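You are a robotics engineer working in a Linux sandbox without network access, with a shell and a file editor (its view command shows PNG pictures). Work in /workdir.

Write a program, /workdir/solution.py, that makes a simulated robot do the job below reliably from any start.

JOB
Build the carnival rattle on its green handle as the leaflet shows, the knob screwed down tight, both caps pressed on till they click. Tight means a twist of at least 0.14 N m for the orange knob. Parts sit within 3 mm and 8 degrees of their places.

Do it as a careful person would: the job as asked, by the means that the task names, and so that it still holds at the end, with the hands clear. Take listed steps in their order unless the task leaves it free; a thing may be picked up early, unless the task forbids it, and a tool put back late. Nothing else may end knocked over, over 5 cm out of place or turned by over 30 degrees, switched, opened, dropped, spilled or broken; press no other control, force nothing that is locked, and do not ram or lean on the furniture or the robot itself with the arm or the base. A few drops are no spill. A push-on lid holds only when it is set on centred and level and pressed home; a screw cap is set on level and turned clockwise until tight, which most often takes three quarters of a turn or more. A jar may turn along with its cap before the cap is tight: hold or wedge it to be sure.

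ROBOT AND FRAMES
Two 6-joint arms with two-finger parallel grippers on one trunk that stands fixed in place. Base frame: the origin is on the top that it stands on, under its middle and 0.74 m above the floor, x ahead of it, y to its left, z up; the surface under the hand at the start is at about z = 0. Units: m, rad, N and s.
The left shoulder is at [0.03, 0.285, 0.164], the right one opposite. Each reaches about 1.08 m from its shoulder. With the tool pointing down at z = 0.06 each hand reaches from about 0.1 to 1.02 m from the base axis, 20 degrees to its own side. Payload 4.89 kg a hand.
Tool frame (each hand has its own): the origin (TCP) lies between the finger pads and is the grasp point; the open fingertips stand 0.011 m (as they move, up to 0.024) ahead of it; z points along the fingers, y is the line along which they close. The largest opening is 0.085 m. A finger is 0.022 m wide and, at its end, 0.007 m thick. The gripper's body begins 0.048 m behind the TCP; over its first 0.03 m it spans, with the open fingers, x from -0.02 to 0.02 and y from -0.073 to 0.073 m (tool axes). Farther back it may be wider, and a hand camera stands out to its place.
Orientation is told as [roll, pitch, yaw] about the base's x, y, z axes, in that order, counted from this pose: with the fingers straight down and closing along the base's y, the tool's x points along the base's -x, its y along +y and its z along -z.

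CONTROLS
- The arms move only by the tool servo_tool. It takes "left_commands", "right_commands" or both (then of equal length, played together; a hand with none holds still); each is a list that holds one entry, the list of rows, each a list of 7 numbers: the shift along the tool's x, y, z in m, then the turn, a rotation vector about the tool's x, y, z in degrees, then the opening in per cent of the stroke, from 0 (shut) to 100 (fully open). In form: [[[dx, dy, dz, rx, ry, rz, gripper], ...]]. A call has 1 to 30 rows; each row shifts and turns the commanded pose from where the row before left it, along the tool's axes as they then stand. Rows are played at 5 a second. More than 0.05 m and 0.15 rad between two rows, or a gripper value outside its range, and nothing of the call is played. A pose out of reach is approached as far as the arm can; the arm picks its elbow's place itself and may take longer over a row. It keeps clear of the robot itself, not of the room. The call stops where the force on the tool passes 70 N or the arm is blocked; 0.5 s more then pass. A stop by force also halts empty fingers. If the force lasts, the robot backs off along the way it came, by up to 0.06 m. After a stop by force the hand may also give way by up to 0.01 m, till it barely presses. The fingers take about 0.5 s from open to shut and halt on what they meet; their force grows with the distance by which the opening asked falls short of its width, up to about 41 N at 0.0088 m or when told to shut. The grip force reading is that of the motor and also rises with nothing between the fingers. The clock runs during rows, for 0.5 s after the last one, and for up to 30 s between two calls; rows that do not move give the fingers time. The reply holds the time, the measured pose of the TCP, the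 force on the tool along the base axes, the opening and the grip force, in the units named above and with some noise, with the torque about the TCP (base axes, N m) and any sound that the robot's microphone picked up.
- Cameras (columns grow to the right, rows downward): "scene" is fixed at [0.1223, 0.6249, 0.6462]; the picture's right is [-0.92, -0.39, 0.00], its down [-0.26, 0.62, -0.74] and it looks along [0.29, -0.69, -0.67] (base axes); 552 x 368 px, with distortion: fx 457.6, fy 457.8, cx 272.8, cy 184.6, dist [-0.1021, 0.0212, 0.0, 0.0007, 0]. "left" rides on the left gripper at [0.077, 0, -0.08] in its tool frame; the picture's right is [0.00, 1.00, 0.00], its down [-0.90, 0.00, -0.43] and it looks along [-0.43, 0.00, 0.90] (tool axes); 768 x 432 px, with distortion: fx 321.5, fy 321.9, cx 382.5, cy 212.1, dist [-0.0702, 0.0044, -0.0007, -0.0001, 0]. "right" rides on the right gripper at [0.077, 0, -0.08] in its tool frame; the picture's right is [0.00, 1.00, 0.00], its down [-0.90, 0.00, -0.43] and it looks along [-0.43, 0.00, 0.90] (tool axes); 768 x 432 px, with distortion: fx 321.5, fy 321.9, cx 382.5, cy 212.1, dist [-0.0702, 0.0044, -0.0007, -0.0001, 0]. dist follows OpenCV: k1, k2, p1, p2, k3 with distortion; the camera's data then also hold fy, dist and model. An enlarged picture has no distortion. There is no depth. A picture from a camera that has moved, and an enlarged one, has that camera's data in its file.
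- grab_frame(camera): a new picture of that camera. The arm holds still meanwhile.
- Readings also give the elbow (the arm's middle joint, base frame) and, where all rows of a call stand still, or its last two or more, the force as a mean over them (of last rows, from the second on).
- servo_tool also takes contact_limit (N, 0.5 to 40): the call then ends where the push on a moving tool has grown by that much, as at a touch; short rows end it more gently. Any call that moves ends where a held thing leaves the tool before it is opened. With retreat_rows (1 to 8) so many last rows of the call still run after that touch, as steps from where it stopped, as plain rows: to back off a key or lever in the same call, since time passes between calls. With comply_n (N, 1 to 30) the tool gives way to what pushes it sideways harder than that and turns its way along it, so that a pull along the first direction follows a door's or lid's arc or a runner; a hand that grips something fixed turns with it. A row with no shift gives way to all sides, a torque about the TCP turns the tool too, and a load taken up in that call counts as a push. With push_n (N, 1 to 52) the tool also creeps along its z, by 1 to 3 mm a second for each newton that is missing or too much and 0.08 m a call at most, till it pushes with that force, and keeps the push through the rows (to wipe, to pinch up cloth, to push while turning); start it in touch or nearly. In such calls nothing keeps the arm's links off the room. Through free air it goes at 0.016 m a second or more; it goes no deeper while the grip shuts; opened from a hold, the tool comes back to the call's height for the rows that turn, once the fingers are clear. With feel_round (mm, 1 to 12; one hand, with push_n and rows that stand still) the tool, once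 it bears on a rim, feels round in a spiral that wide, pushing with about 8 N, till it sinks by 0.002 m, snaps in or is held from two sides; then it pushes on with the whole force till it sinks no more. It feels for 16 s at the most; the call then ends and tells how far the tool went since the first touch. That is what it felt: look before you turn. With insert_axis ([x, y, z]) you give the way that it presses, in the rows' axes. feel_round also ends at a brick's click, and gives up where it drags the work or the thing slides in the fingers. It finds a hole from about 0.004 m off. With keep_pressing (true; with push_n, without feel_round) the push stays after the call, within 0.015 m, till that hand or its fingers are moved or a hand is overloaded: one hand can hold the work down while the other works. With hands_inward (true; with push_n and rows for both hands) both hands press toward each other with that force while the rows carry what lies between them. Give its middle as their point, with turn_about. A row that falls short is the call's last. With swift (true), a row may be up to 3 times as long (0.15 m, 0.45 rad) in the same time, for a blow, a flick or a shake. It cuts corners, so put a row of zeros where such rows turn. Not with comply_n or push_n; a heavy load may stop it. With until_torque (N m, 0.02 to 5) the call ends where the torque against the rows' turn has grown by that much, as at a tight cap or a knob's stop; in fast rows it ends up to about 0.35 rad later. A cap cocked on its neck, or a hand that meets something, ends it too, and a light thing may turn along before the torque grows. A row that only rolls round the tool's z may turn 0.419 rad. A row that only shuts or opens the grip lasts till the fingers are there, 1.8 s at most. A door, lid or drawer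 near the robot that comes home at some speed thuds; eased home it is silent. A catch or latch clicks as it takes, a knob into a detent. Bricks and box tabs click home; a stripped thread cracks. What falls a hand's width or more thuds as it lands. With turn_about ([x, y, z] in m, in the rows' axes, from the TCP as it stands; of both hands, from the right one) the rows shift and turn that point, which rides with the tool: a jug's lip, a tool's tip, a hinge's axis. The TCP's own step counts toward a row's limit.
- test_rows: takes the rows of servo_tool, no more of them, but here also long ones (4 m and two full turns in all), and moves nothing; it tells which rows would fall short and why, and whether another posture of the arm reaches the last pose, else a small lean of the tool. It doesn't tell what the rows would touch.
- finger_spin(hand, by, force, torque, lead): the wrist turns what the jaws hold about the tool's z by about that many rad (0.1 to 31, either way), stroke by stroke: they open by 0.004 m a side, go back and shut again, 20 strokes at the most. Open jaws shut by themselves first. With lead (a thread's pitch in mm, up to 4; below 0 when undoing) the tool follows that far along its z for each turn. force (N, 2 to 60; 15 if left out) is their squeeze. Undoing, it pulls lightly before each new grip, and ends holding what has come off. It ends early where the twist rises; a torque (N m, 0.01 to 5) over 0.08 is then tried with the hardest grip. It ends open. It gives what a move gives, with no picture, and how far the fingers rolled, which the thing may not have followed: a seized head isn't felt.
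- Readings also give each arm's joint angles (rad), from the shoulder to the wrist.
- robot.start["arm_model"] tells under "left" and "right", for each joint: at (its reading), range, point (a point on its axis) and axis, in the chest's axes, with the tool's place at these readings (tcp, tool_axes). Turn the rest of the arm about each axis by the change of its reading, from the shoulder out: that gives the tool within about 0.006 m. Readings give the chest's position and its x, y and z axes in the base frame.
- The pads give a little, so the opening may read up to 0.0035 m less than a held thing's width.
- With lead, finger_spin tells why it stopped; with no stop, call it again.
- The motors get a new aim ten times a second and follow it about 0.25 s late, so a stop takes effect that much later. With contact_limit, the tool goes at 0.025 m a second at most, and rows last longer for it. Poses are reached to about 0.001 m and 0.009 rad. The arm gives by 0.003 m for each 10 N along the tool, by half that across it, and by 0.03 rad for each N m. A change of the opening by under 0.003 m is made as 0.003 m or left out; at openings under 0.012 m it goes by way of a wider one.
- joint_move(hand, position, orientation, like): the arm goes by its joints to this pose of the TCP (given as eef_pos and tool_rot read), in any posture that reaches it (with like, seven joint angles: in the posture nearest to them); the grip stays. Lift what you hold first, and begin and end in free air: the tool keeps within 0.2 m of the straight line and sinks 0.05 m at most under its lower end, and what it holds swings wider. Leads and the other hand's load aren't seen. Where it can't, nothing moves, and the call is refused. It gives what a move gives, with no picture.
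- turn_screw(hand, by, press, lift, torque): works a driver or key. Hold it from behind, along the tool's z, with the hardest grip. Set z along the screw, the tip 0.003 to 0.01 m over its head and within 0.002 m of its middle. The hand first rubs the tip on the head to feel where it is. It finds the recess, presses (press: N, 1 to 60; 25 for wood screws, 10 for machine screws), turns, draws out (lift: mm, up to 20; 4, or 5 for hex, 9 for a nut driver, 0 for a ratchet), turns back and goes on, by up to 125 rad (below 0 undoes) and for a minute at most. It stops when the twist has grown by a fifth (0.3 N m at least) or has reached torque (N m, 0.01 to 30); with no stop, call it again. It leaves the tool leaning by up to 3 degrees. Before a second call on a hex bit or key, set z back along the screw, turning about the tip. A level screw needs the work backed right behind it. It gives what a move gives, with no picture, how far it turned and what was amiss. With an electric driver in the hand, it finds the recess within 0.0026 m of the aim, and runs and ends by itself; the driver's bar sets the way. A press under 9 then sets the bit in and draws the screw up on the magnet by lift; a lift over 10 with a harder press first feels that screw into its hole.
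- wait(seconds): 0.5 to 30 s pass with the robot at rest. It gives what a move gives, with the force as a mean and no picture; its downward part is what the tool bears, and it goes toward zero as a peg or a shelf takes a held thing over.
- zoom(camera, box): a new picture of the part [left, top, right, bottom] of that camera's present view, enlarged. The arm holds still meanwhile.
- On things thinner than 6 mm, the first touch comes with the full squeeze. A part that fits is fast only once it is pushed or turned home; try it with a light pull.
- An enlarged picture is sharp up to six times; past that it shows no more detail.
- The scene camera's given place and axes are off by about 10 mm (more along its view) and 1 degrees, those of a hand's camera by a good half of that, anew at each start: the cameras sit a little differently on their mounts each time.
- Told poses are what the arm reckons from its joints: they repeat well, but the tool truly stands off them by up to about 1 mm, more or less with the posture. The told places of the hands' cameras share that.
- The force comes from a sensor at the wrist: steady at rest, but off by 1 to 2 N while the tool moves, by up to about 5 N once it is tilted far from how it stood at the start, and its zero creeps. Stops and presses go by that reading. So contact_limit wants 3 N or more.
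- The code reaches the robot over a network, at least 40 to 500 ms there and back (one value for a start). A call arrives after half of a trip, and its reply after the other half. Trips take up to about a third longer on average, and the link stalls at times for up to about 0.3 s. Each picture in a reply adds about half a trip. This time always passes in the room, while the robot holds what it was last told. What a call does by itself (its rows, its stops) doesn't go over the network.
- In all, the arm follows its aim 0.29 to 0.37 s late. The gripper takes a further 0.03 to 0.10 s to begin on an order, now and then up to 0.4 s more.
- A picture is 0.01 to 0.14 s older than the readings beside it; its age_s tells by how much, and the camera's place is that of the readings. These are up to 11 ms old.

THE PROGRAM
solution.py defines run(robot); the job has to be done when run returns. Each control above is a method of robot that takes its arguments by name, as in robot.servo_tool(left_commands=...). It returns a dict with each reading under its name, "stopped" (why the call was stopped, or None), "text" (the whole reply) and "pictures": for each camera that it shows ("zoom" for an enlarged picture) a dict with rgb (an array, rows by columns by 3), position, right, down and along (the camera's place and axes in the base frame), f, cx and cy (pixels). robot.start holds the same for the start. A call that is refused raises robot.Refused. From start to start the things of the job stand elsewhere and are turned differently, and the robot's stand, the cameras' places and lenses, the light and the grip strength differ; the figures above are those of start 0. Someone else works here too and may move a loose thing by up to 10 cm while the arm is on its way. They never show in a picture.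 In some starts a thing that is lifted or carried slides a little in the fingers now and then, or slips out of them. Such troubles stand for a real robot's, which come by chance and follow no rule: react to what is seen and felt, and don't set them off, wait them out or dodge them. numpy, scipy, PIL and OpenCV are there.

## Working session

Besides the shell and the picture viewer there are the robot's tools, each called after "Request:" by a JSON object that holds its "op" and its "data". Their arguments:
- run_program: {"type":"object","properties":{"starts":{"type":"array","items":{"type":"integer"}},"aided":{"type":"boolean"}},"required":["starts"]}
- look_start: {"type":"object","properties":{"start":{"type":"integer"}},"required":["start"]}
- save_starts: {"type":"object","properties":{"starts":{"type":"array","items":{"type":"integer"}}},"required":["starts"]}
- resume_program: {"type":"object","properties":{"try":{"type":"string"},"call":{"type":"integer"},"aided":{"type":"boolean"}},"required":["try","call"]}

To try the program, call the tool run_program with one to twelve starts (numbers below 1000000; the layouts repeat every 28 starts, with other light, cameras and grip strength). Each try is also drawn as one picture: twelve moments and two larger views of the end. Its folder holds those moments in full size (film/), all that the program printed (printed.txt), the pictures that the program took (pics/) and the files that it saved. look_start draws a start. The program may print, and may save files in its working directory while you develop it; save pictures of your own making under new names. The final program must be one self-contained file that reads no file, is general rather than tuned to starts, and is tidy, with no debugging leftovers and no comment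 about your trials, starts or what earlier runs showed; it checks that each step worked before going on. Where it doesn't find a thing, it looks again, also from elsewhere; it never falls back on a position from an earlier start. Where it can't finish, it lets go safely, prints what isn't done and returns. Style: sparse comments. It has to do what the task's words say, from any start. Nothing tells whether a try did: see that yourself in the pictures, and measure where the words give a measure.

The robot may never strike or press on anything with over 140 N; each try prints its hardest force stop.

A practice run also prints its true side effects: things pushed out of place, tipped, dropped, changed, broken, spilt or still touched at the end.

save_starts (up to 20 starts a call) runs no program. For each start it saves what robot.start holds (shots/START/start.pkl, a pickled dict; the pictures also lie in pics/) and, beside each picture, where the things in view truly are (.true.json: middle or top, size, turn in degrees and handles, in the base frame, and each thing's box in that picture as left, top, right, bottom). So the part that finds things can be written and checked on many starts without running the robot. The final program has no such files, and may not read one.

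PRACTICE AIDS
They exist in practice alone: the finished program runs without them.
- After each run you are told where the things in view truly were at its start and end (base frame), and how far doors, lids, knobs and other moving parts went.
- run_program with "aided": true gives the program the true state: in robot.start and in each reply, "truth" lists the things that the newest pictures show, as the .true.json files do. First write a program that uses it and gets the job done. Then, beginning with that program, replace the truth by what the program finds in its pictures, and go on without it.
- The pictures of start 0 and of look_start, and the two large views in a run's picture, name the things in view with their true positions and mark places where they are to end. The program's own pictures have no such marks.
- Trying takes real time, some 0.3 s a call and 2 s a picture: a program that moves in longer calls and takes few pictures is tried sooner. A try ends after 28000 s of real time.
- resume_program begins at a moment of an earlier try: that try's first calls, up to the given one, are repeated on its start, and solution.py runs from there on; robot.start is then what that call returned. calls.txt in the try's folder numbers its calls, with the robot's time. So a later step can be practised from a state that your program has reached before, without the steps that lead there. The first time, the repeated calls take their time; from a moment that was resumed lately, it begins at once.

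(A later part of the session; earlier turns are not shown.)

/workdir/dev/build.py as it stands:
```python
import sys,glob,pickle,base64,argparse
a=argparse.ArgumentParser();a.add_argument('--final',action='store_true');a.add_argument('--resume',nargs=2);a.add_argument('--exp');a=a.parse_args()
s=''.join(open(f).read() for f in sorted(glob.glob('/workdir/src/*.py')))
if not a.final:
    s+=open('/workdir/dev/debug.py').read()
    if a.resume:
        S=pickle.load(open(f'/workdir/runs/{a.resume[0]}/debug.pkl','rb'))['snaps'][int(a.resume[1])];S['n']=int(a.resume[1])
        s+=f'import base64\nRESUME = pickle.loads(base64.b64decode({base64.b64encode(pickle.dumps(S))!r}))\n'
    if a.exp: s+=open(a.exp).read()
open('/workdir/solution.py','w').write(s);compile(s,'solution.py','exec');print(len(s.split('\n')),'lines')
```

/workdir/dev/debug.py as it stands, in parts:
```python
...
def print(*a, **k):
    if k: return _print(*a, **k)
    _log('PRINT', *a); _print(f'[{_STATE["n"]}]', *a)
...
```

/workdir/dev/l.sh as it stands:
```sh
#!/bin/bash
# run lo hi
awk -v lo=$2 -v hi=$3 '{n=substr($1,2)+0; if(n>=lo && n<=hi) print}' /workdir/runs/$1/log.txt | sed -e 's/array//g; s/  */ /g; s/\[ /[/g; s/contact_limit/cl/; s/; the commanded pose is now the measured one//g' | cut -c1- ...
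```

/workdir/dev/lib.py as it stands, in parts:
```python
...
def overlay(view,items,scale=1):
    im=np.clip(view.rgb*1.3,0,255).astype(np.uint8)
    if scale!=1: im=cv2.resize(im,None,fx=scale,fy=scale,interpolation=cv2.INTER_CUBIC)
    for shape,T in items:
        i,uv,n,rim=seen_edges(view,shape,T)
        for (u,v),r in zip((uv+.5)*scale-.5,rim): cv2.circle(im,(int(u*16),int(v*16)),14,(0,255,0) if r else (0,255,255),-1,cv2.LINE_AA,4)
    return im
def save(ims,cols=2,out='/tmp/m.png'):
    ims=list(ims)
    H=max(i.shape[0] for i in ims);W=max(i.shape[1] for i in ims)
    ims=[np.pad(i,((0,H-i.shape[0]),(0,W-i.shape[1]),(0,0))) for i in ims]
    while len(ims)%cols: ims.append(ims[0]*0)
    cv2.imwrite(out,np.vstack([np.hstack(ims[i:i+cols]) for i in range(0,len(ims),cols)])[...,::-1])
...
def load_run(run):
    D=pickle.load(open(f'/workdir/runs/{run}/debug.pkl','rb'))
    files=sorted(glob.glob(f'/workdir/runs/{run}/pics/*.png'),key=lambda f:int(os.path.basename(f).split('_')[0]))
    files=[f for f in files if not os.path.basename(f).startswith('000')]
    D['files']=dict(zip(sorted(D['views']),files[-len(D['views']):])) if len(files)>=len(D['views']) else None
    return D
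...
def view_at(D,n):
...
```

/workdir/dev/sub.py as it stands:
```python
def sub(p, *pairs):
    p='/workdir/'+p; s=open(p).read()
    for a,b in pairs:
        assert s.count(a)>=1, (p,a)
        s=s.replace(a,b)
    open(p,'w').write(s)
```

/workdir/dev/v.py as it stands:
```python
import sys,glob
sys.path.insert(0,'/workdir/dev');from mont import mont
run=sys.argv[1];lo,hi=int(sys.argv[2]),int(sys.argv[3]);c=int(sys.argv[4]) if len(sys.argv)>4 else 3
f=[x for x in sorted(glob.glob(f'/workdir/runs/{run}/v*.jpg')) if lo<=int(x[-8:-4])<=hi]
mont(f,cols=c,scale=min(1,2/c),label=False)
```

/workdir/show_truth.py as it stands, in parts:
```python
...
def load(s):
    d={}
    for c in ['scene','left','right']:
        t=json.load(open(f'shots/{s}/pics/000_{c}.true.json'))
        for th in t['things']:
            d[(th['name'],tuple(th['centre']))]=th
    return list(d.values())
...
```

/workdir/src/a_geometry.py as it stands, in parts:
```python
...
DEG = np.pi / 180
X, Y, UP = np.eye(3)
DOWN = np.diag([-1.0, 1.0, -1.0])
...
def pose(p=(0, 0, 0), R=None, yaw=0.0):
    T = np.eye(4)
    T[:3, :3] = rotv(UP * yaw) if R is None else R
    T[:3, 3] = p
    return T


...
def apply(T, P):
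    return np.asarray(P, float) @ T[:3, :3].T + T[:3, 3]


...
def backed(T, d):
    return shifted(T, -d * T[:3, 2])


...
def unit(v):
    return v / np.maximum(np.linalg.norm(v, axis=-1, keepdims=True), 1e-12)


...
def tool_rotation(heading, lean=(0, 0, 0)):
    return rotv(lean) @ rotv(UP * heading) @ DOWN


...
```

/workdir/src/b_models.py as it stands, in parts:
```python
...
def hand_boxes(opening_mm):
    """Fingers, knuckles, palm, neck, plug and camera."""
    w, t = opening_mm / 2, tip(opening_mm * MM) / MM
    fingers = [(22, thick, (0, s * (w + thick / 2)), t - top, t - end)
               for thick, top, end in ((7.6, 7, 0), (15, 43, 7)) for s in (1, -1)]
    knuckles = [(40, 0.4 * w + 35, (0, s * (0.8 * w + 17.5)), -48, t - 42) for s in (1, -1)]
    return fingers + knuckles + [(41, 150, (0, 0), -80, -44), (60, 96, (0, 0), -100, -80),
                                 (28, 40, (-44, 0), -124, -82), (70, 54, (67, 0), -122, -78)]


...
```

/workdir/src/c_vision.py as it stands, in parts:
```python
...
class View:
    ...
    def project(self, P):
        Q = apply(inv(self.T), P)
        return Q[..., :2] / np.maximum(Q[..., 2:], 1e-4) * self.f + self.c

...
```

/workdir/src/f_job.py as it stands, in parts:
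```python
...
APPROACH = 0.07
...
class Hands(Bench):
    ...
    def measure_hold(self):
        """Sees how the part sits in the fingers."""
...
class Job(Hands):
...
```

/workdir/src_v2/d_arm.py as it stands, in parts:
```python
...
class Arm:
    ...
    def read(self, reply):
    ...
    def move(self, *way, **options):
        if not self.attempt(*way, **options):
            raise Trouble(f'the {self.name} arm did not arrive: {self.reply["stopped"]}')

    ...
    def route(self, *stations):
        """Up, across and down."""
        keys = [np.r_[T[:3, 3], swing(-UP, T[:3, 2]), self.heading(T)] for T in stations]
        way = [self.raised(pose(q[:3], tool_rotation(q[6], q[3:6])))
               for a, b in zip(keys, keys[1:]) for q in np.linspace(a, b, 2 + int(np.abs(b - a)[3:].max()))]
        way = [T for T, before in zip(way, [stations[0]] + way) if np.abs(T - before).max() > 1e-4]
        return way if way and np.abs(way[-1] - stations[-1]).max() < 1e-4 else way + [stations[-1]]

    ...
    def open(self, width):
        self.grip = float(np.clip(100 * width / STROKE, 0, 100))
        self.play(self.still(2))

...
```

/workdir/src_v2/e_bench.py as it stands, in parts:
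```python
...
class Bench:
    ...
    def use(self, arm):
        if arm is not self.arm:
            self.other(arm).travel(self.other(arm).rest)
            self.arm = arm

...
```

View /workdir/runs/020_start6/film.png

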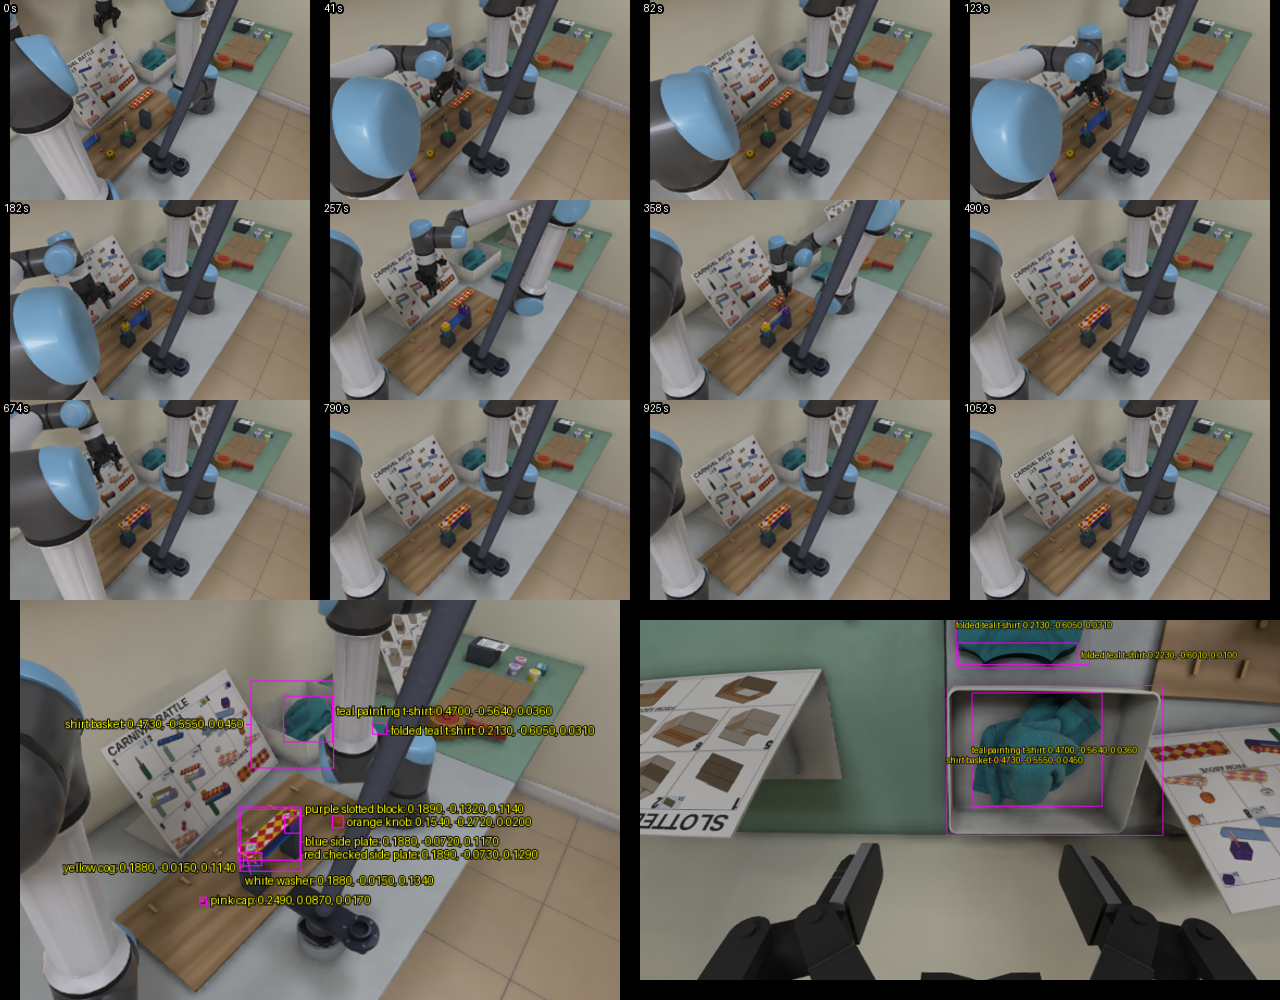

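```bash
cd /workdir; dev/l.sh 020_start6 220 343 400 | sed -e 's/^\[[0-9]* [0-9]*s\]//' | cut -c1-175 | awk '{k=$0; gsub(/[0-9.]+/,"",k); c[k]++; if(c[k]<=2) print NR, $0}'; sed -n 219,224p runs/020_start6/calls.txt | cut -c1-600; python3 - <<'E'
import pickle
S=pickle.load(open('/workdir/shots/6/start.pkl','rb'))
print(S['arm_model']); print(S['text'][:1500])
E
```

```text
1  fit 218 confirm:washer/study:washer 0.81 114 (([-0.53, -0. , 134.29]), ([-0.38, 0.33, -0.62]))
2  fit 220 confirm:washer/study:washer 0.81 114 (([-0.53, -0. , 134.29]), ([-0.38, 0.33, -0.62]))
3  study washer (([-0.47, 0.15, 134.29]), ([-0.4, 0.3, -0.6]), 1)
4  > fit:knob
5  >> plan:knob
6  test_rows right hand would fall short: row 2, 3, 4 (row 2: the arm would meet the robot's body; short by 0.047 m and 0.0 rad; another posture of the arm reaches the last 
7  test_rows right hand would fall short: row 2, 3, 4, 5, 6 (row 2: the arm would meet the robot's body; short by 0.009 m and 0.052 rad; another posture of the arm reaches t
8  test_rows right hand would fall short: row 2, 3, 4 (row 2: the arm would meet the robot's body; short by 0.047 m and 0.0 rad; another posture of the arm reaches the last 
10  test_rows right hand would fall short: row 2, 3, 4, 5, 6 (row 2: the arm would meet the robot's body; short by 0.009 m and 0.052 rad; another posture of the arm reaches t
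12  test_rows right hand would fall short: row 2, 3, 4, 5 (row 2: the arm would meet the robot's body; short by 0.052 m and 0.0 rad; another posture of the arm reaches the la
14  test_rows right hand would fall short: row 2, 3, 4, 5 (row 2: the arm would meet the robot's body; short by 0.052 m and 0.0 rad; another posture of the arm reaches the la
36  servo r 18 p [422.3 -680.1 380. ] r [0.2 -0.1 0.1] F [-0.2 -0.1 0.5] M [0.01 -0.05 -0.02] w 0.0853 
37  test_rows left hand would fall short: row 2, 3, 4, 5, 6, 7 (row 2: the arm would meet the other arm; short by 0.096 m and 0.105 rad; another posture of the arm reaches th
38  test_rows left hand would fall short: row 1, 2, 3, 4, 5, 6 (row 1: the arm would meet the other arm; short by 0.105 m and 0.052 rad; another posture of the arm reaches th
43  test_rows left hand would fall short: row 2, 3, 4, 5, 6, 7 (row 2: the arm would meet the other arm; short by 0.096 m and 0.14 rad; another posture of the arm reaches the
44  test_rows left hand would fall short: row 1, 2, 3, 4, 5, 6 (row 1: the arm would meet the other arm; short by 0.105 m and 0.0 rad; another posture of the arm reaches the 
45  test_rows left hand would fall short: row 2, 3, 4, 5, 6, 7 (row 2: the arm would meet the other arm; short by 0.096 m and 0.14 rad; another posture of the arm reaches the
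47  test_rows left hand would fall short: row 1, 2, 3, 4, 5, 6 (row 1: the arm would meet the other arm; short by 0.105 m and 0.0 rad; another posture of the arm reaches the 
67  >> set_aside:knob
68  >>> plan:knob
69  servo l 2 p [419.3 680.3 378.4] r [0. 0. 0.] F [0. -0.2 0.4] M [0.01 -0.02 0. ] w 0.0853 
70  test_rows right hand would fall short: row 1, 2, 3, 4, 5, 6, 7, 8 (row 1: the arm would meet the robot's body; short by 0.206 m and 0.209 rad; no clear posture reaches th
71  test_rows right hand would fall short: row 1, 2, 3, 4, 5, 6, 7, 8 (row 1: the arm would meet the robot's body; short by 0.206 m and 0.209 rad; no clear posture reaches th
82  test_rows right hand would fall short: row 1, 2, 3, 4, 5, 6, 7, 8 (row 1: the arm would meet the robot's body; short by 0.206 m and 0.0 rad; no clear posture reaches the 
83  test_rows right hand would fall short: row 1, 2, 3, 4, 5, 6, 7, 8 (row 1: the arm would meet the robot's body; short by 0.206 m and 0.0 rad; no clear posture reaches the 
86  test_rows right hand would fall short: row 1, 2, 3, 4, 5, 6, 7, 8, 9 (row 1: the arm would meet the robot's body; short by 0.206 m and 0.0 rad; no clear posture reaches t
87  test_rows right hand would fall short: row 1, 2, 3, 4, 5, 6, 7, 8, 9 (row 1: the arm would meet the robot's body; short by 0.206 m and 0.0 rad; no clear posture reaches t
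90  test_rows right hand would fall short: row 2, 3, 4, 5, 6, 7, 8, 9, 10 (row 2: the arm would meet the robot's body; short by 0.203 m and 0.646 rad; no clear posture reache
91  test_rows right hand would fall short: row 2, 3, 4, 5, 6, 7, 8, 9, 10 (row 2: the arm would meet the robot's body; short by 0.203 m and 0.646 rad; no clear posture reache
94  test_rows right hand would fall short: row 1, 2, 3, 4, 5, 6, 7, 8, 9 (row 1: the arm would meet the robot's body; short by 0.206 m and 0.209 rad; no clear posture reaches
95  test_rows right hand would fall short: row 1, 2, 3, 4, 5, 6, 7, 8, 9 (row 1: the arm would meet the robot's body; short by 0.206 m and 0.209 rad; no clear posture reaches
100  servo r 2 p [420.7 -679.5 380.1] r [0.1 -0.1 0.1] F [-0.5 0.1 0.5] M [0. -0.09 -0.03] w 0.0853 
101  test_rows left hand would fall short: row 2, 3, 4, 5, 6, 7, 8, 9 (row 2: the arm would meet the other arm; short by 0.098 m and 0.105 rad; no clear posture reaches the la
102  test_rows left hand would fall short: row 2, 3, 4, 5, 6, 7, 8, 9 (row 2: the arm would meet the other arm; short by 0.098 m and 0.105 rad; no clear posture reaches the la
113  test_rows left hand would fall short: row 2, 3, 4, 5, 6, 7, 8, 9 (row 2: the arm would meet the other arm; short by 0.098 m and 0.14 rad; no clear posture reaches the las
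114  test_rows left hand would fall short: row 2, 3, 4, 5, 6, 7, 8, 9 (row 2: the arm would meet the other arm; short by 0.098 m and 0.14 rad; no clear posture reaches the las
115  test_rows left hand would fall short: row 1, 2, 3, 4, 5, 6, 7, 8 (row 1: the arm would meet the other arm; short by 0.106 m and 0.0 rad; no clear posture reaches the last
116  test_rows left hand would fall short: row 1, 2, 3, 4, 5, 6, 7, 8 (row 1: the arm would meet the other arm; short by 0.106 m and 0.0 rad; no clear posture reaches the last
117  test_rows left hand would fall short: row 2, 3, 4, 5, 6, 7, 8, 9, 10 (row 2: the arm would meet the other arm; short by 0.098 m and 0.14 rad; no clear posture reaches the
118  test_rows left hand would fall short: row 2, 3, 4, 5, 6, 7, 8, 9, 10 (row 2: the arm would meet the other arm; short by 0.098 m and 0.14 rad; no clear posture reaches the
121  test_rows left hand would fall short: row 1, 2, 3, 4, 5, 6, 7, 8, 9 (row 1: the arm would meet the other arm; short by 0.106 m and 0.0 rad; no clear posture reaches the l
122  test_rows left hand would fall short: row 1, 2, 3, 4, 5, 6, 7, 8, 9 (row 1: the arm would meet the other arm; short by 0.106 m and 0.0 rad; no clear posture reaches the l
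125  test_rows left hand would fall short: row 2, 3, 4, 5, 6, 7, 8, 9, 10 (row 2: the arm would meet the other arm; short by 0.098 m and 0.105 rad; no clear posture reaches th
126  test_rows left hand would fall short: row 2, 3, 4, 5, 6, 7, 8, 9, 10 (row 2: the arm would meet the other arm; short by 0.098 m and 0.105 rad; no clear posture reaches th
131  TROUBLE there is no way to take the knob
132  PRINT Trying again: there is no way to take the knob
133  > fit:knob
134  >> scan
219 451.2 s servo_tool
220 451.7 s zoom
221 453.3 s test_rows
222 453.8 s test_rows
223 454.2 s test_rows
224 454.6 s test_rows
{'left': {'at': [0.30142, 0.13875, 0.0, 1.40551, 1.54462, 1.57045, 0.30194], 'range': [[-2.96706, 2.96706], [-1.65806, 1.95477], [0.0, 0.0], [0.03491, 2.86234], [-1.15192, 4.76475], [-2.96706, 2.96706], [-3.05433, 3.05433]], 'point': [[0.06, 0.42, 0.0], [0.019, 0.2882, 0.0], [0.019, 0.2882, 0.0], [0.1141, 0.3959, 0.4209], [0.4883, 0.2795, 0.4313], [0.4505, 0.1582, 0.4313], [0.5461, 0.1285, 0.3314]], 'axis': [[0.0, 0.0, -1.0], [0.2969, 0.9549, 0.0], [0.0, 0.0, 0.0], [0.2969, 0.9549, 0.0], [-0.2969, -0.9549, 0.0], [0.9549, -0.2969, 0.0004], [-0.0003, 0.0004, 1.0]], 'slides': [False, False, False, False, False, False, False], 'tcp': [0.5461, 0.1284, 0.1893], 'tool_axes': [[-1.0, -0.0005, -0.0003], [-0.0005, 1.0, -0.0004], [0.0003, -0.0004, -1.0]]}, 'right': {'at': [-0.1014, 0.06737, 0.0, 1.60605, 1.67325, 1.57097, -0.10228], 'range': [[-2.96706, 2.96706], [-1.65806, 1.95477], [0.0, 0.0], [0.03491, 2.86234], [-1.15192, 4.76475], [-2.96706, 2.96706], [-3.05433, 3.05433]], 'point': [[0.06, -0.42, 0.0], [0.074, -0.2827, 0.0], [0.074, -0.2827, 0.0], [0.0892, -0.4159, 0.4241], [0.4771, -0.4554, 0.3839], [0.49, -0.329, 0.3839], [0.5894, -0.3392, 0.2838]], 'axis': [[0.0, 0.0, 1.0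], [0.1012, 0.9949, 0.0], [0.0, 0.0, 0.0], [0.1012, 0.9949, 0.0], [-0.1012, -0.9949, 0.0], [-0.9949, 0.1012, 0.0002], [-0.0002, -0.0002, -1.0]], 'slides': [False, False, False, False, False, False, False], 'tcp': [0.5894, -0.3392, 0.1418], 'tool_axes': [[-1.0, -0.001, 0.0002], [-0.001, 1.0, -0.0002], [-0.0002, -0.0002, -1.0]]}}
time_s: 0.0
left_eef_pos: [0.5463, 0.1287, 0.3532]
left_tool_rot: [0.0, 0.0, 0.0]
left_wrist_force: [0.0, 0.0, 0.0]
left_wrist_torque: [0.0, 0.0, 0.0]
left_grip_width: 0.0853
left_gripper_force: 0.2
left_joint angles: [0.302, 0.14, 0.0, 1.405, 1.545, 1.571, 0.302]
left_elbow: [0.114, 0.3959, 0.585]
right_eef_pos: [0.5894, -0.3391, 0.3057]
right_tool_rot: [0.0, 0.0, 0.002]
right_wrist_force: [0.0, 0.0, 0.0]
right_wrist_torque: [0.0, 0.0, 0.0]
right_grip_width: 0.0853
right_gripper_force: 0.0
right_joint angles: [-0.101, 0.068, 0.0, 1.606, 1.674, 1.571, -0.103]
right_elbow: [0.089, -0.4161, 0.5879]
chest position: [0.0, 0.0001, 0.164]
chest axes: [[1.0, 0.0004, 0.0], [-0.0004, 1.0, 0.0], [0.0, 0.0, 1.0]]
```

```bash
cd /workdir; cat > dev/e_reach.py <<'E'

def experiment(robot):
    job = Job(robot)
    job.use(job.right)
    arm = job.arm
    arm.move(pose((0.38, -0.2, 0.3), DOWN))
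    base = np.array([0.06, -0.42, 0])
    out = {}
    for x in np.arange(0.12, 0.27, 0.025):
        for y in np.arange(-0.40, 0.05, 0.04):
            for h in (-45, 0, 45, 90, 135):
                for lean in (0, 21):
                    if lean and out[(x, y, h, 0)][0]: continue
                    away = unit(np.array([x, y, 0]) - base)
                    T = pose((x, y, 0.04), tool_rotation(h * DEG, np.cross(UP, away) * lean * DEG))
                    o = backed(T, APPROACH)
                    rows = arm.rows(arm.route(arm.aim, o) + [T], 4, np.pi)
                    t = robot._r.test_rows(right_commands=[rows])['text']
                    out[(x, y, h, lean)] = ('every row' in t, t[:300])
    pickle.dump(out, open('reach.pkl', 'wb'))
E
python3 dev/build.py --exp dev/e_reach.py
```

```text
1627 lines
```

Request:
{"op": "run_program", "data": {"starts": [6]}}

```text
start 6: the program ran to its end; ended at 268 s after 582 calls; force stops 0; side effects: none; picture: runs/021_start6/film.png
truly, at the start (base frame, m): blue side plate middle [0.318, 0.122, 0.04], turned -90.0 degrees; yellow cog middle [0.199, 0.081, 0.023], turned -122.0 degrees; thin wooden tongue middle [0.318, -0.07, 0.026], turned -90.0 degrees; red checked side plate middle [0.318, -0.258, 0.022], turned -90.0 degrees; white washer middle [0.248, -0.205, 0.021], turned -90.0 degrees; orange knob middle [0.154, -0.272, 0.02], turned 106.0 degrees; pink cap middle [0.249, 0.087, 0.017], turned 155.0 degrees; pink cap middle [0.286, -0.1, 0.017], turned -166.0 degrees; rattle leaflet middle [0.509, -0.159, 0.133], turned -83.0 degrees; teal painting t-shirt middle [0.47, -0.564, 0.036], its own corners (two of the hem, then the upper outer ends) [[0.549, -0.56, 0.005],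 [0.477, -0.568, 0.005], [0.421, -0.466, 0.005], [0.525, -0.641, 0.005]], the middle of its top edge [0.386, -0.541, 0.009], 20% lying open; shirt basket middle [0.473, -0.555, 0.045], turned 90.0 degrees
truly, at the end (base frame, m): blue side plate middle [0.318, 0.122, 0.04], turned -90.0 degrees; yellow cog middle [0.199, 0.081, 0.023], turned -122.0 degrees; purple slotted block middle [0.187, 0.2, 0.023], turned 68.0 degrees; thin wooden tongue middle [0.318, -0.07, 0.026], turned -90.0 degrees; red checked side plate middle [0.318, -0.258, 0.022], turned -90.0 degrees; white washer middle [0.248, -0.205, 0.021], turned -90.0 degrees; orange knob middle [0.154, -0.272, 0.02], turned 106.0 degrees; pink cap middle [0.249, 0.087, 0.017], turned 155.0 degrees; pink cap middle [0.286, -0.1, 0.017], turned -166.0 degrees; rattle leaflet middle [0.509, -0.159, 0.133], turned -83.0 degrees; rattle work board middle [0.243, -0.07, 0.05], turned -90.0 degrees; rattle handle middle [0.188, -0.015, 0.082], turned -90.0 degrees
[2] end 7 s, cpu 2
```

```bash
cd /workdir; python3 - <<'E'
import pickle,numpy as np
o=pickle.load(open('runs/021_start6/reach.pkl','rb'))
xs=sorted({k[0] for k in o});ys=sorted({k[1] for k in o})
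print('     ',' '.join(f'{y:6.2f}' for y in ys))
for x in xs:
    print(f'{x:.3f}',' '.join(' '+''.join('.' if o[(x,y,h,0)][0] else ('l' if o[(x,y,h,21)][0] else 'X') for h in (-45,0,45,90,135)) for y in ys))
import re,collections
print(collections.Counter(re.sub(r'[0-9.,]+ ?','',v[1])[:200] for v in o.values() if not v[0]))
for k,v in o.items():
    if not v[0] and k[3] and k[0]>.14: print(np.round(k,3),v[1][27:260])
E
```

```text
       -0.40  -0.36  -0.32  -0.28  -0.24  -0.20  -0.16  -0.12  -0.08  -0.04  -0.00   0.04
0.120  XXXXX  XXXXX  XXXXX  lXXll  lllll  lllll  .....  .....  .....  .....  .....  .....
0.145  XXXXX  XXXXX  XXXXX  lXlll  lllll  .....  .....  .....  .....  .....  .....  .....
0.170  XXXXX  XXXXX  XXlXX  lllll  lllll  .....  .....  .....  .....  .....  .....  .....
0.195  XXXXX  XXlll  lXlll  lllll  lllll  .....  .....  .....  .....  .....  .....  .....
0.220  Xllll  lllll  lllll  lllll  .....  .....  .....  .....  .....  .....  .....  .....
0.245  lllll  lllll  lllll  lllll  .....  .....  .....  .....  .....  .....  .....  .....
0.270  lllll  lllll  lllll  .....  .....  .....  .....  .....  .....  .....  .....  .....
Counter({"right hand would fall short: row (row : the arm would meet the robot's body; short by m and rad; no clear posture reaches the last pose from here; it does with the tool turned by [-] rad about the bas": 107, "right hand would fall short: row (row : the arm would meet the robot's body; short by m and rad; no clear posture reaches the last pose from here)": 79, "right hand would fall short: row (row : the arm would meet the robot's body; short by m and rad; no clear posture reaches the last pose from here; it does with the tool turned by [--] rad about the ba": 27, "right hand would fall short: row (row : the arm would meet the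 robot's body; short by m and rad; no clear posture reaches the last pose from here; it does with the tool turned by [] rad about the base": 3})
[  0.145  -0.4   -45.     21.   ] : row 1, 2, 3 (row 1: the arm would meet the robot's body; short by 0.016 m and 0.052 rad; no clear posture reaches the last pose from here)
[ 0.145 -0.4    0.    21.   ] : row 1, 2, 3 (row 1: the arm would meet the robot's body; short by 0.034 m and 0.035 rad; no clear posture reaches the last pose from here)
[ 0.145 -0.4   45.    21.   ] : row 1, 2, 3 (row 1: the arm would meet the robot's body; short by 0.036 m and 0.105 rad; no clear posture reaches the last pose from here)
[ 0.145 -0.4   90.    21.   ] : row 2, 3, 4 (row 2: the arm would meet the robot's body; short by 0.026 m and 0.14 rad; no clear posture reaches the last pose from here)
[  0.145  -0.4   135.     21.   ] : row 3, 4, 5 (row 3: the arm would meet the robot's body; short by 0.025 m and 0.209 rad; no clear posture reaches the last pose from here)
[  0.145  -0.36  -45.     21.   ] : row 2, 3 (row 2: the arm would meet the robot's body; short by 0.107 m and 0.0 rad; no clear posture reaches the last pose from here)
[ 0.145 -0.36   0.    21.   ] : row 2, 3 (row 2: the arm would meet the robot's body; short by 0.1 m and 0.0 rad; no clear posture reaches the last pose from here)
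[ 0.145 -0.36  45.    21.   ] : row 1, 2, 3 (row 1: the arm would meet the robot's body; short by 0.017 m and 0.052 rad; no clear posture reaches the last pose from here)
[ 0.145 -0.36  90.    21.   ] : row 3, 4 (row 3: the arm would meet the robot's body; short by 0.106 m and 0.0 rad; no clear posture reaches the last pose from here)
[  0.145  -0.36  135.     21.   ] : row 4, 5 (row 4: the arm would meet the robot's body; short by 0.108 m and 0.017 rad; no clear posture reaches the last pose from here)
[  0.145  -0.32  -45.     21.   ] : row 3 (row 3: the arm would meet the robot's body; short by 0.034 m and 0.0 rad; no clear posture reaches the last pose from here)
[ 0.145 -0.32   0.    21.   ] : row 3 (row 3: the arm would meet the robot's body; short by 0.07 m and 0.0 rad; no clear posture reaches the last pose from here)
[ 0.145 -0.32  45.    21.   ] : row 3 (row 3: the arm would meet the robot's body; short by 0.034 m and 0.0 rad; no clear posture reaches the last pose from here; it does with the tool turned by [-0.262, 0.017, 0.052] rad about the base axes)
[ 0.145 -0.32  90.    21.   ] : row 3, 4 (row 3: the arm would meet the robot's body; short by 0.071 m and 0.0 rad; no clear posture reaches the last pose from here; it does with the tool turned by [-0.367, 0.367, -0.017] rad about the base axes)
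[  0.145  -0.32  135.     21.   ] : row 5 (row 5: the arm would meet the robot's body; short by 0.034 m and 0.0 rad; no clear posture reaches the last pose from here)
[ 0.145 -0.28   0.    21.   ] : row 3 (row 3: the arm would meet the robot's body; short by 0.01 m and 0.0 rad; no clear posture reaches the last pose from here; it does with the tool turned by [-0.262, 0.0, 0.052] rad about the base axes)
[  0.17  -0.4  -45.    21.  ] : row 2, 3 (row 2: the arm would meet the robot's body; short by 0.028 m and 0.0 rad; no clear posture reaches the last pose from here)
[ 0.17 -0.4   0.   21.  ] : row 1, 2, 3 (row 1: the arm would meet the robot's body; short by 0.007 m and 0.017 rad; no clear posture reaches the last pose from here; it does with the tool turned by [-0.349, 0.367, 0.105] rad about the base axes)
[ 0.17 -0.4  45.   21.  ] : row 1, 2, 3 (row 1: the arm would meet the robot's body; short by 0.007 m and 0.017 rad; no clear posture reaches the last pose from here)
[ 0.17 -0.4  90.   21.  ] : row 3, 4 (row 3: the arm would meet the robot's body; short by 0.098 m and 0.0 rad; no clear posture reaches the last pose from here)
[  0.17  -0.4  135.    21.  ] : row 5 (row 5: the arm would meet the robot's body; short by 0.066 m and 0.0 rad; no clear posture reaches the last pose from here)
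[  0.17  -0.36 -45.    21.  ] : row 2, 3 (row 2: the arm would meet the robot's body; short by 0.006 m and 0.0 rad; no clear posture reaches the last pose from here)
[ 0.17 -0.36  0.   21.  ] : row 3 (row 3: the arm would meet the robot's body; short by 0.073 m and 0.0 rad; no clear posture reaches the last pose from here; it does with the tool turned by [-0.489, 0.017, 0.157] rad about the base axes)
[ 0.17 -0.36 45.   21.  ] : row 2, 3 (row 2: the arm would meet the robot's body; short by 0.088 m and 0.0 rad; no clear posture reaches the last pose from here; it does with the tool turned by [-0.175, 0.192, 0.035] rad about the base axes)
[ 0.17 -0.36 90.   21.  ] : row 3, 4 (row 3: the arm would meet the robot's body; short by 0.07 m and 0.0 rad; no clear posture reaches the last pose from here)
[  0.17  -0.36 135.    21.  ] : row 5 (row 5: the arm would meet the robot's body; short by 0.045 m and 0.0 rad; no clear posture reaches the last pose from here)
[  0.17  -0.32 -45.    21.  ] : row 3 (row 3: the arm would meet the robot's body; short by 0.019 m and 0.0 rad; no clear posture reaches the last pose from here; it does with the tool turned by [-0.367, 0.367, 0.017] rad about the base axes)
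[ 0.17 -0.32  0.   21.  ] : row 3 (row 3: the arm would meet the robot's body; short by 0.045 m and 0.0 rad; no clear posture reaches the last pose from here; it does with the tool turned by [-0.244, 0.017, 0.07] rad about the base axes)
[ 0.17 -0.32 90.   21.  ] : row 4 (row 4: the arm would meet the robot's body; short by 0.051 m and 0.0 rad; no clear posture reaches the last pose from here; it does with the tool turned by [-0.175, -0.175, 0.087] rad about the base axes)
[  0.17  -0.32 135.    21.  ] : row 5 (row 5: the arm would meet the robot's body; short by 0.019 m and 0.0 rad; no clear posture reaches the last pose from here; it does with the tool turned by [-0.506, 0.017, 0.14] rad about the base axes)
[  0.195  -0.4   -45.     21.   ] : row 3 (row 3: the arm would meet the robot's body; short by 0.066 m and 0.0 rad; no clear posture reaches the last pose from here)
[ 0.195 -0.4    0.    21.   ] : row 3 (row 3: the arm would meet the robot's body; short by 0.023 m and 0.0 rad; no clear posture reaches the last pose from here; it does with the tool turned by [-0.244, 0.0, 0.087] rad about the base axes)
[ 0.195 -0.4   45.    21.   ] : row 2, 3 (row 2: the arm would meet the robot's body; short by 0.037 m and 0.0 rad; no clear posture reaches the last pose from here; it does with the tool turned by [-0.244, 0.0, 0.087] rad about the base axes)
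[ 0.195 -0.4   90.    21.   ] : row 4 (row 4: the arm would meet the robot's body; short by 0.029 m and 0.0 rad; no clear posture reaches the last pose from here)
[  0.195  -0.4   135.     21.   ] : row 5 (row 5: the arm would meet the robot's body; short by 0.031 m and 0.0 rad; no clear posture reaches the last pose from here)
[  0.195  -0.36  -45.     21.   ] : row 3 (row 3: the arm would meet the robot's body; short by 0.039 m and 0.0 rad; no clear posture reaches the last pose from here; it does with the tool turned by [-0.175, 0.192, 0.035] rad about the base axes)
[ 0.195 -0.36   0.    21.   ] : row 3 (row 3: the arm would meet the robot's body; short by 0.041 m and 0.0 rad; no clear posture reaches the last pose from here; it does with the tool turned by [-0.244, 0.0, 0.087] rad about the base axes)
[ 0.195 -0.32   0.    21.   ] : row 3 (row 3: the arm would meet the robot's body; short by 0.007 m and 0.0 rad; no clear posture reaches the last pose from here; it does with the tool turned by [-0.244, 0.017, 0.07] rad about the base axes)
[  0.22  -0.4  -45.    21.  ] : row 3 (row 3: the arm would meet the robot's body; short by 0.023 m and 0.0 rad; no clear posture reaches the last pose from here; it does with the tool turned by [-0.175, 0.192, 0.052] rad about the base axes)
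```

```bash
cd /workdir; for s in 1 3 5 6 7 8 9 10 11 12 13 14; do echo "== $s"; grep -A1 -E "set_on:tongue/measure_hold" runs/020_start$s/log.txt | sed -e 's/array//g; s/  */ /g' | cut -c1-150; grep -E "^\S+ \S+ (study|glance) tongue" runs/020_start$s/log.txt | sed -e 's/array//g; s/  */ /g'| tail -2; done; python3 dev/mont.py 2>/dev/null; cat dev/mont.py; cat dev/t1.py; python3 dev/v.py 020_start6 134 134 1
```

```text
== 1
[159 296s] fit 159 set_on:tongue/measure_hold 0.97 152 (([ 70.22, 0.45, 196.43]), ([-0. , -0.52, 0.33]))
[159 296s] held [-13.17 0.15 18.65] axis [0.41 0.01]
[148 281s] glance tongue (([ 55.42, 130.32, 26.38]), ([ 0.2, -0.1, -0.1]), 0)
[172 319s] study tongue (([ 70.4 , 0.09, 113.79]), ([-0. , -0.1, 0.2]), 0)
== 3
[155 316s] fit 155 set_on:tongue/measure_hold 0.89 162 (([ 11.04, 35.77, 196.64]), ([-0.28, 0.31, -0.01]))
[155 316s] held [-12.53 -0.04 18.54] axis [ 0.32 -0.05]
[144 300s] glance tongue (([ 55.08, 130.57, 25.92]), ([ 0.2, 0. , -0.4]), 0)
[169 342s] study tongue (([ 70.72, 0.57, 112.73]), ([ 0.3, 0.2, -0.4]), 0)
== 5
[166 326s] fit 166 set_on:tongue/measure_hold 0.89 141 (([ 10.17, -20.09, 196.09]), ([-0.05, 0.27, 0.01]))
[166 326s] held [-12.68 -0. 19.08] axis [ 0.38 -0.05]
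[154 309s] glance tongue (([ 54.01, 129.88, 26.32]), ([0.1, 0.3, 0.2]), 0)
[178 347s] study tongue (([ 70.94, 0.47, 113.89]), ([ 0.5, -0. , 0. ]), 1)
== 6
[134 284s] fit 134 set_on:tongue/measure_hold 0.85 140 (([ 11.57, -35.39, 194.83]), ([-0.67, -2.23, -0.68]))
[134 284s] held [-12.08 -0.33 19.28] axis [-2.23 -0.1 ]
--
[154 318s] fit 154 set_on:tongue/measure_hold 0.84 140 (([ 9.52, 34.01, 195.19]), ([-0.35, 0.74, 0.23]))
[154 318s] held [-12.2 -0.3 19.16] axis [-1.26 -0.46]
[122 264s] glance tongue (([ 55.47, 129.61, 26.37]), ([ 0.1, -0. , -0.4]), 0)
[165 341s] study tongue (([ 67.88, 0.79, 113.39]), ([ 0.3, -0.7, 0.1]), 1)
== 7
[160 305s] fit 160 set_on:tongue/measure_hold 0.97 174 (([ 70.85, 0.77, 196.48]), ([-0.12, -0.41, 0.15]))
[160 305s] held [-12.77 0.23 18.38] axis [ 0.29 -0.05]
[149 289s] glance tongue (([ 55.59, 130.47, 26.2 ]), ([ 0.2, -0. , -0. ]), 0)
[178 336s] study tongue (([ 71.27, 0.76, 113.38]), ([-0.2, -0.1, 0.2]), 0)
== 8
[151 299s] fit 151 set_on:tongue/measure_hold 0.97 177 (([ 71.08, 0.18, 196.54]), ([-0.19, -0.33, -0.18]))
[151 299s] held [-13.38 0.44 18.73] axis [ 0.16 -0.04]
[141 285s] glance tongue (([ 55.42, 130.47, 26.22]), ([ 0.3, -0. , -0. ]), 0)
[163 322s] study tongue (([ 71.15, 0.28, 113.48]), ([ 0.1, -0.2, -0.4]), 0)
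== 9
[157 266s] fit 157 set_on:tongue/measure_hold 0.79 161 (([ 69.81, 0.04, 196.46]), ([-0.37, 9.69, -0.21]))
[157 266s] held [-13.5 0.11 19.15] axis [ 0.21 -0.47]
[146 253s] glance tongue (([ 55.52, 130.04, 26.17]), ([ 0.2, -0. , 0. ]), 0)
[169 286s] study tongue (([ 70.8 , -0.34, 113.63]), ([-0. , 0.1, 0.1]), 0)
== 10
[168 296s] fit 168 set_on:tongue/measure_hold 0.89 133 (([ 70.35, -0.75, 195.8 ]), ([-0.22, -0.36, -0.51]))
[168 296s] held [-13.03 -0.18 17.57] axis [0.25 0.1 ]
[158 284s] glance tongue (([ 54.82, 129.92, 26.12]), ([ 0.1, -0.1, 0.1]), 0)
[183 321s] study tongue (([ 70.16, 0.71, 113.36]), ([ 0.7, -0.4, 0.1]), 1)
== 11
[179 324s] fit 179 set_on:tongue/measure_hold 0.77 180 (([ 68.49, 0.69, 196.87]), ([-0.25, 9.42, -0.3 ]))
[179 324s] held [-12.71 0.1 19.1 ] axis [ 0.07 -0.52]
[169 311s] glance tongue (([ 55.58, 130.18, 26.46]), ([ 0.2, -0.2, -0. ]), 0)
[193 348s] study tongue (([ 71.24, 0.03, 114.08]), ([ 0.5, 0.3, -0.3]), 1)
== 12
[139 242s] fit 139 set_on:tongue/measure_hold 0.96 149 (([ 71.61, 0.06, 196.51]), ([ 0.11, -0.58, -0.41]))
[139 242s] held [-13.62 0.19 18.87] axis [0.58 0. ]
[126 223s] glance tongue (([ 56.17, 130.27, 26. ]), ([ 0.1, -0. , 0.1]), 0)
[154 268s] study tongue (([ 69.53, 0.26, 113.48]), ([-0.5, 0.2, -0.1]), 1)
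== 13
[214 411s] fit 214 set_on:tongue/measure_hold 0.9 147 (([ 70.57, 0.26, 196.14]), ([-0.61, 0.21, 0.02]))
[214 411s] held [-13.41 0.17 18.62] axis [0.13 0.44]
[204 397s] glance tongue (([ 55.03, 130.18, 26.23]), ([ 0. , -0.1, -0.1]), 0)
[232 442s] study tongue (([ 70.67, 0.5 , 113.72]), ([-0.1, -0.2, 0. ]), 0)
== 14
[176 336s] fit 176 set_on:tongue/measure_hold 0.91 116 (([ 70.88, 0.31, 196.54]), ([-0.49, -0.18, -0.36]))
[176 336s] held [-13.25 0.19 18.85] axis [0.24 0.37]
[164 320s] glance tongue (([ 55.53, 130.06, 26.25]), ([-0. , -0.1, -0.1]), 0)
[193 364s] study tongue (([ 69.99, 0.12, 113.71]), ([-0.4, -0.1, -0.1]), 0)
import sys
from PIL import Image, ImageDraw
def mont(files,out='/tmp/m.png',cols=2,rot=0,scale=1,label=True):
    ims=[Image.open(f).convert('RGB') for f in files]
    if rot: ims=[i.rotate(rot,expand=True) for i in ims]
    if scale!=1: ims=[i.resize((int(i.width*scale),int(i.height*scale)),Image.LANCZOS) for i in ims]
    W=max(i.width for i in ims);H=max(i.height for i in ims)
    rows=(len(ims)+cols-1)//cols
    im=Image.new('RGB',(W*cols,H*rows))
    for k,i in enumerate(ims):
        if label: ImageDraw.Draw(i).text((3,3),'/'.join(files[k].split('/')[-3::2]),fill=(255,255,0))
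        im.paste(i,((k%cols)*W,(k//cols)*H))
    im.save(out)
if __name__=='__main__':
    import argparse
    a=argparse.ArgumentParser();a.add_argument('f',nargs='+');a.add_argument('-c',type=int,default=2);a.add_argument('-r',type=int,default=0);a.add_argument('-s',type=float,default=1);a.add_argument('-o',default='/tmp/m.png')
    a=a.parse_args();mont(a.f,a.o,a.c,a.r,a.s)
exec(open('/workdir/dev/lib.py').read())
for run in sys.argv[2:]:
    D=load_run(run)
    for n,d in D['views'].items():
        if 'measure_hold' not in d['tag']: continue
        J,v=view_at(D,n);arm=J.arm
        if sys.argv[1] not in arm.part.name: continue
        arm.view=lambda p:v;H=arm.held;sh=[]
        a0=align
        def align(*a,**k):
            r=a0(*a,**k);sh.append(round(float(r[1]),2));return r
        try: J.measure_hold()
        except Trouble as e: print(e)
        align=a0
        print(run,n,arm.part.name,'prior',H[:3,3]*1e3,np.degrees(H[:2,2]),'->',arm.held[:3,3]*1e3,np.degrees(arm.held[:2,2]),sh)
```

View /tmp/m.png

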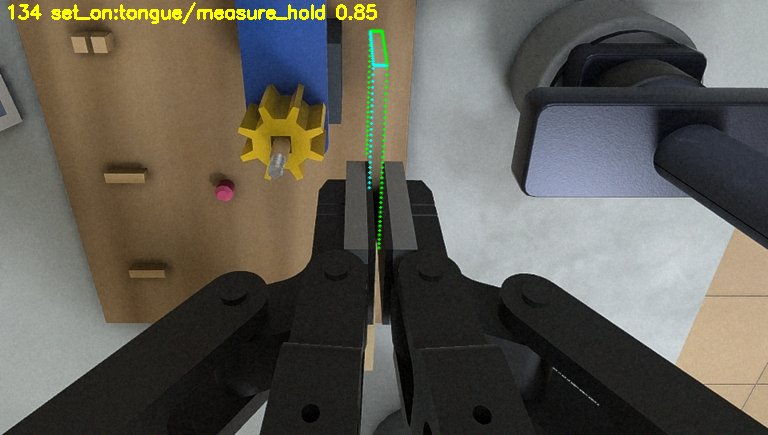

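```bash
cd /workdir; R=$(cd runs; ls -d 020_* 019_*); python3 dev/t1.py tongue $R | cut -c1-170; python3 - <<'E'
import sys; sys.path.insert(0,'dev')
from sub import sub
sub('src/b_models.py',("(40, 0.4 * w + 35, (0, s * (0.8 * w + 17.5)), -48, t - 42)","(40, 0.4 * w + 33, (0, s * (0.8 * w + 18.5)), -48, t - 42)"),("(41, 150, (0, 0), -80, -44)","(41, 150, (0, 0), -80, -47)"))
E
echo; python3 dev/t1.py tongue $R | cut -c1-170
```

```text
019_start0 137 tongue prior [12.99 -0.31 18.48] [-0.11 -0.02] -> [12.99  0.22 18.02] [3.47 0.03] [0.8, 0.8, 0.77, 0.91]
019_start0 155 tongue prior [12.27  0.25 17.06] [-5.78  0.25] -> [12.4   0.32 16.15] [-10.95   0.57] [0.77, 0.77, 0.88, 0.77, 0.89, 0.76, 0.87, 0.74, 0.84, 0.74, 0.74, 0.
019_start2 139 tongue prior [-12.67   0.21  19.03] [0.07 0.05] -> [-13.     0.14  18.28] [0.79 0.08] [0.94]
019_start4 153 tongue prior [-12.88   0.09  19.56] [-0.12  0.18] -> [-13.09   0.32  18.74] [0.39 0.07] [0.91]
020_start1 159 tongue prior [-13.01  -0.38  19.4 ] [-0.03 -0.2 ] -> [-13.17   0.15  18.65] [0.41 0.01] [0.97]
020_start10 168 tongue prior [-12.93   0.03  18.08] [-0.18 -0.29] -> [-13.03  -0.18  17.57] [0.25 0.1 ] [0.89]
020_start11 179 tongue prior [-13.03  -0.28  19.45] [-0.25 -0.19] -> [-12.71   0.1   19.1 ] [ 0.07 -0.52] [0.75, 0.75, 0.74, 0.74, 0.77, 0.77, 0.71, 0.74, 0.71, 0.73, 0.6
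020_start12 139 tongue prior [-13.26   0.08  19.47] [ 0.02 -0.03] -> [-13.62   0.19  18.87] [0.58 0.  ] [0.96]
020_start13 214 tongue prior [-13.57  -0.03  18.94] [-0.03 -0.04] -> [-13.41   0.17  18.62] [0.13 0.44] [0.9]
020_start14 176 tongue prior [-13.45  -0.33  19.27] [-0.04  0.03] -> [-13.25   0.19  18.85] [0.24 0.37] [0.91]
020_start3 155 tongue prior [-12.52   0.11  19.16] [0.05 0.07] -> [-12.53  -0.04  18.54] [ 0.32 -0.05] [0.89]
020_start5 166 tongue prior [-12.5    0.37  19.53] [0.04 0.22] -> [-12.68  -0.    19.08] [ 0.38 -0.05] [0.89]
020_start6 134 tongue prior [-13.39  -0.12  19.13] [0.05 0.3 ] -> [-12.08  -0.33  19.28] [-2.23 -0.1 ] [0.85]
020_start6 154 tongue prior [-12.08  -0.33  19.28] [-2.23 -0.1 ] -> [-12.2   -0.3   19.16] [-1.26 -0.46] [0.84]
020_start7 160 tongue prior [-13.03   0.28  19.23] [-0.38 -0.19] -> [-12.77   0.23  18.38] [ 0.29 -0.05] [0.97]
020_start8 151 tongue prior [-13.38   0.5   19.51] [-0.37 -0.16] -> [-13.38   0.44  18.73] [ 0.16 -0.04] [0.97]
020_start9 157 tongue prior [-13.22   0.07  19.42] [-0.08 -0.18] -> [-13.5    0.11  19.15] [ 0.21 -0.47] [0.78, 0.78, 0.78, 0.78, 0.79, 0.65, 0.76, 0.75, 0.7, 0.73, 0.74,

019_start0 137 tongue prior [12.99 -0.31 18.48] [-0.11 -0.02] -> [13.13  0.28 20.4 ] [2.07 0.66] [0.79, 0.79, 0.84, 0.79, 0.83, 0.65, 0.67, 0.66, 0.67, 0.69, 0.69, 0.66]
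019_start0 155 tongue prior [12.27  0.25 17.06] [-5.78  0.25] -> [12.39  0.27 15.5 ] [-9.7   0.49] [0.77, 0.77, 0.81, 0.77, 0.85, 0.76, 0.83, 0.67, 0.78, 0.71, 0.74, 0.72
019_start2 139 tongue prior [-12.67   0.21  19.03] [0.07 0.05] -> [-13.26   0.12  19.32] [0.55 0.08] [0.95]
019_start4 153 tongue prior [-12.88   0.09  19.56] [-0.12  0.18] -> [-13.11   0.29  18.81] [0.38 0.08] [0.81]
020_start1 159 tongue prior [-13.01  -0.38  19.4 ] [-0.03 -0.2 ] -> [-13.12   0.18  18.5 ] [ 0.44 -0.01] [0.96]
020_start10 168 tongue prior [-12.93   0.03  18.08] [-0.18 -0.29] -> [-13.1   -0.31  17.85] [0.21 0.02] [0.89]
020_start11 179 tongue prior [-13.03  -0.28  19.45] [-0.25 -0.19] -> [-12.85   0.12  19.68] [-0.01  0.33] [0.83]
020_start12 139 tongue prior [-13.26   0.08  19.47] [ 0.02 -0.03] -> [-13.61   0.18  18.85] [ 0.59 -0.  ] [0.96]
020_start13 214 tongue prior [-13.57  -0.03  18.94] [-0.03 -0.04] -> [-13.41   0.16  18.62] [0.13 0.43] [0.87]
020_start14 176 tongue prior [-13.45  -0.33  19.27] [-0.04  0.03] -> [-13.24   0.24  18.8 ] [0.24 0.39] [0.85]
020_start3 155 tongue prior [-12.52   0.11  19.16] [0.05 0.07] -> [-12.53  -0.03  18.74] [-0.38 -0.09] [0.88]
020_start5 166 tongue prior [-12.5    0.37  19.53] [0.04 0.22] -> [-12.73  -0.14  19.21] [ 0.36 -0.03] [0.89]
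020_start6 134 tongue prior [-13.39  -0.12  19.13] [0.05 0.3 ] -> [-11.98  -0.82  19.37] [-2.66  0.02] [0.82, 0.82, 0.82, 0.81, 0.88]
020_start6 154 tongue prior [-12.08  -0.33  19.28] [-2.23 -0.1 ] -> [-12.11  -0.26  19.1 ] [-1.54 -0.46] [0.82, 0.82, 0.84]
020_start7 160 tongue prior [-13.03   0.28  19.23] [-0.38 -0.19] -> [-13.08   0.23  19.48] [ 0.04 -0.12] [0.97]
020_start8 151 tongue prior [-13.38   0.5   19.51] [-0.37 -0.16] -> [-13.75   0.42  19.99] [-0.22 -0.08] [0.96]
020_start9 157 tongue prior [-13.22   0.07  19.42] [-0.08 -0.18] -> [-13.54   0.16  19.15] [ 0.3  -0.42] [0.81]
```

```bash
cd /workdir; cat > /tmp/t.py <<'E'
exec(open('/workdir/dev/lib.py').read())
ims=[]
for run,n in (('020_start6',134),('020_start6',154),('020_start7',160)):
    D=load_run(run);J,v=view_at(D,n);arm=J.arm;arm.view=lambda p:v
    H=pose((-13.3e-3,0,19e-3),arm.held[:3,:3]) if n!=154 else H
    J.measure_hold()
    for items in ([],[(arm.part.shape,arm.T@H)],[(arm.part.shape,arm.T@arm.held)]):
        im=overlay(v,items,4);c=(v.project(apply(arm.T,[0.03,0,0.01]))*4).astype(int)
        ims.append(np.vstack([im[80:400,c[0]-70:c[0]+70],im[1250:1600,c[0]-70:c[0]+70]]))
save(ims,9)
E
python3 /tmp/t.py
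```

```text
(no output)
```

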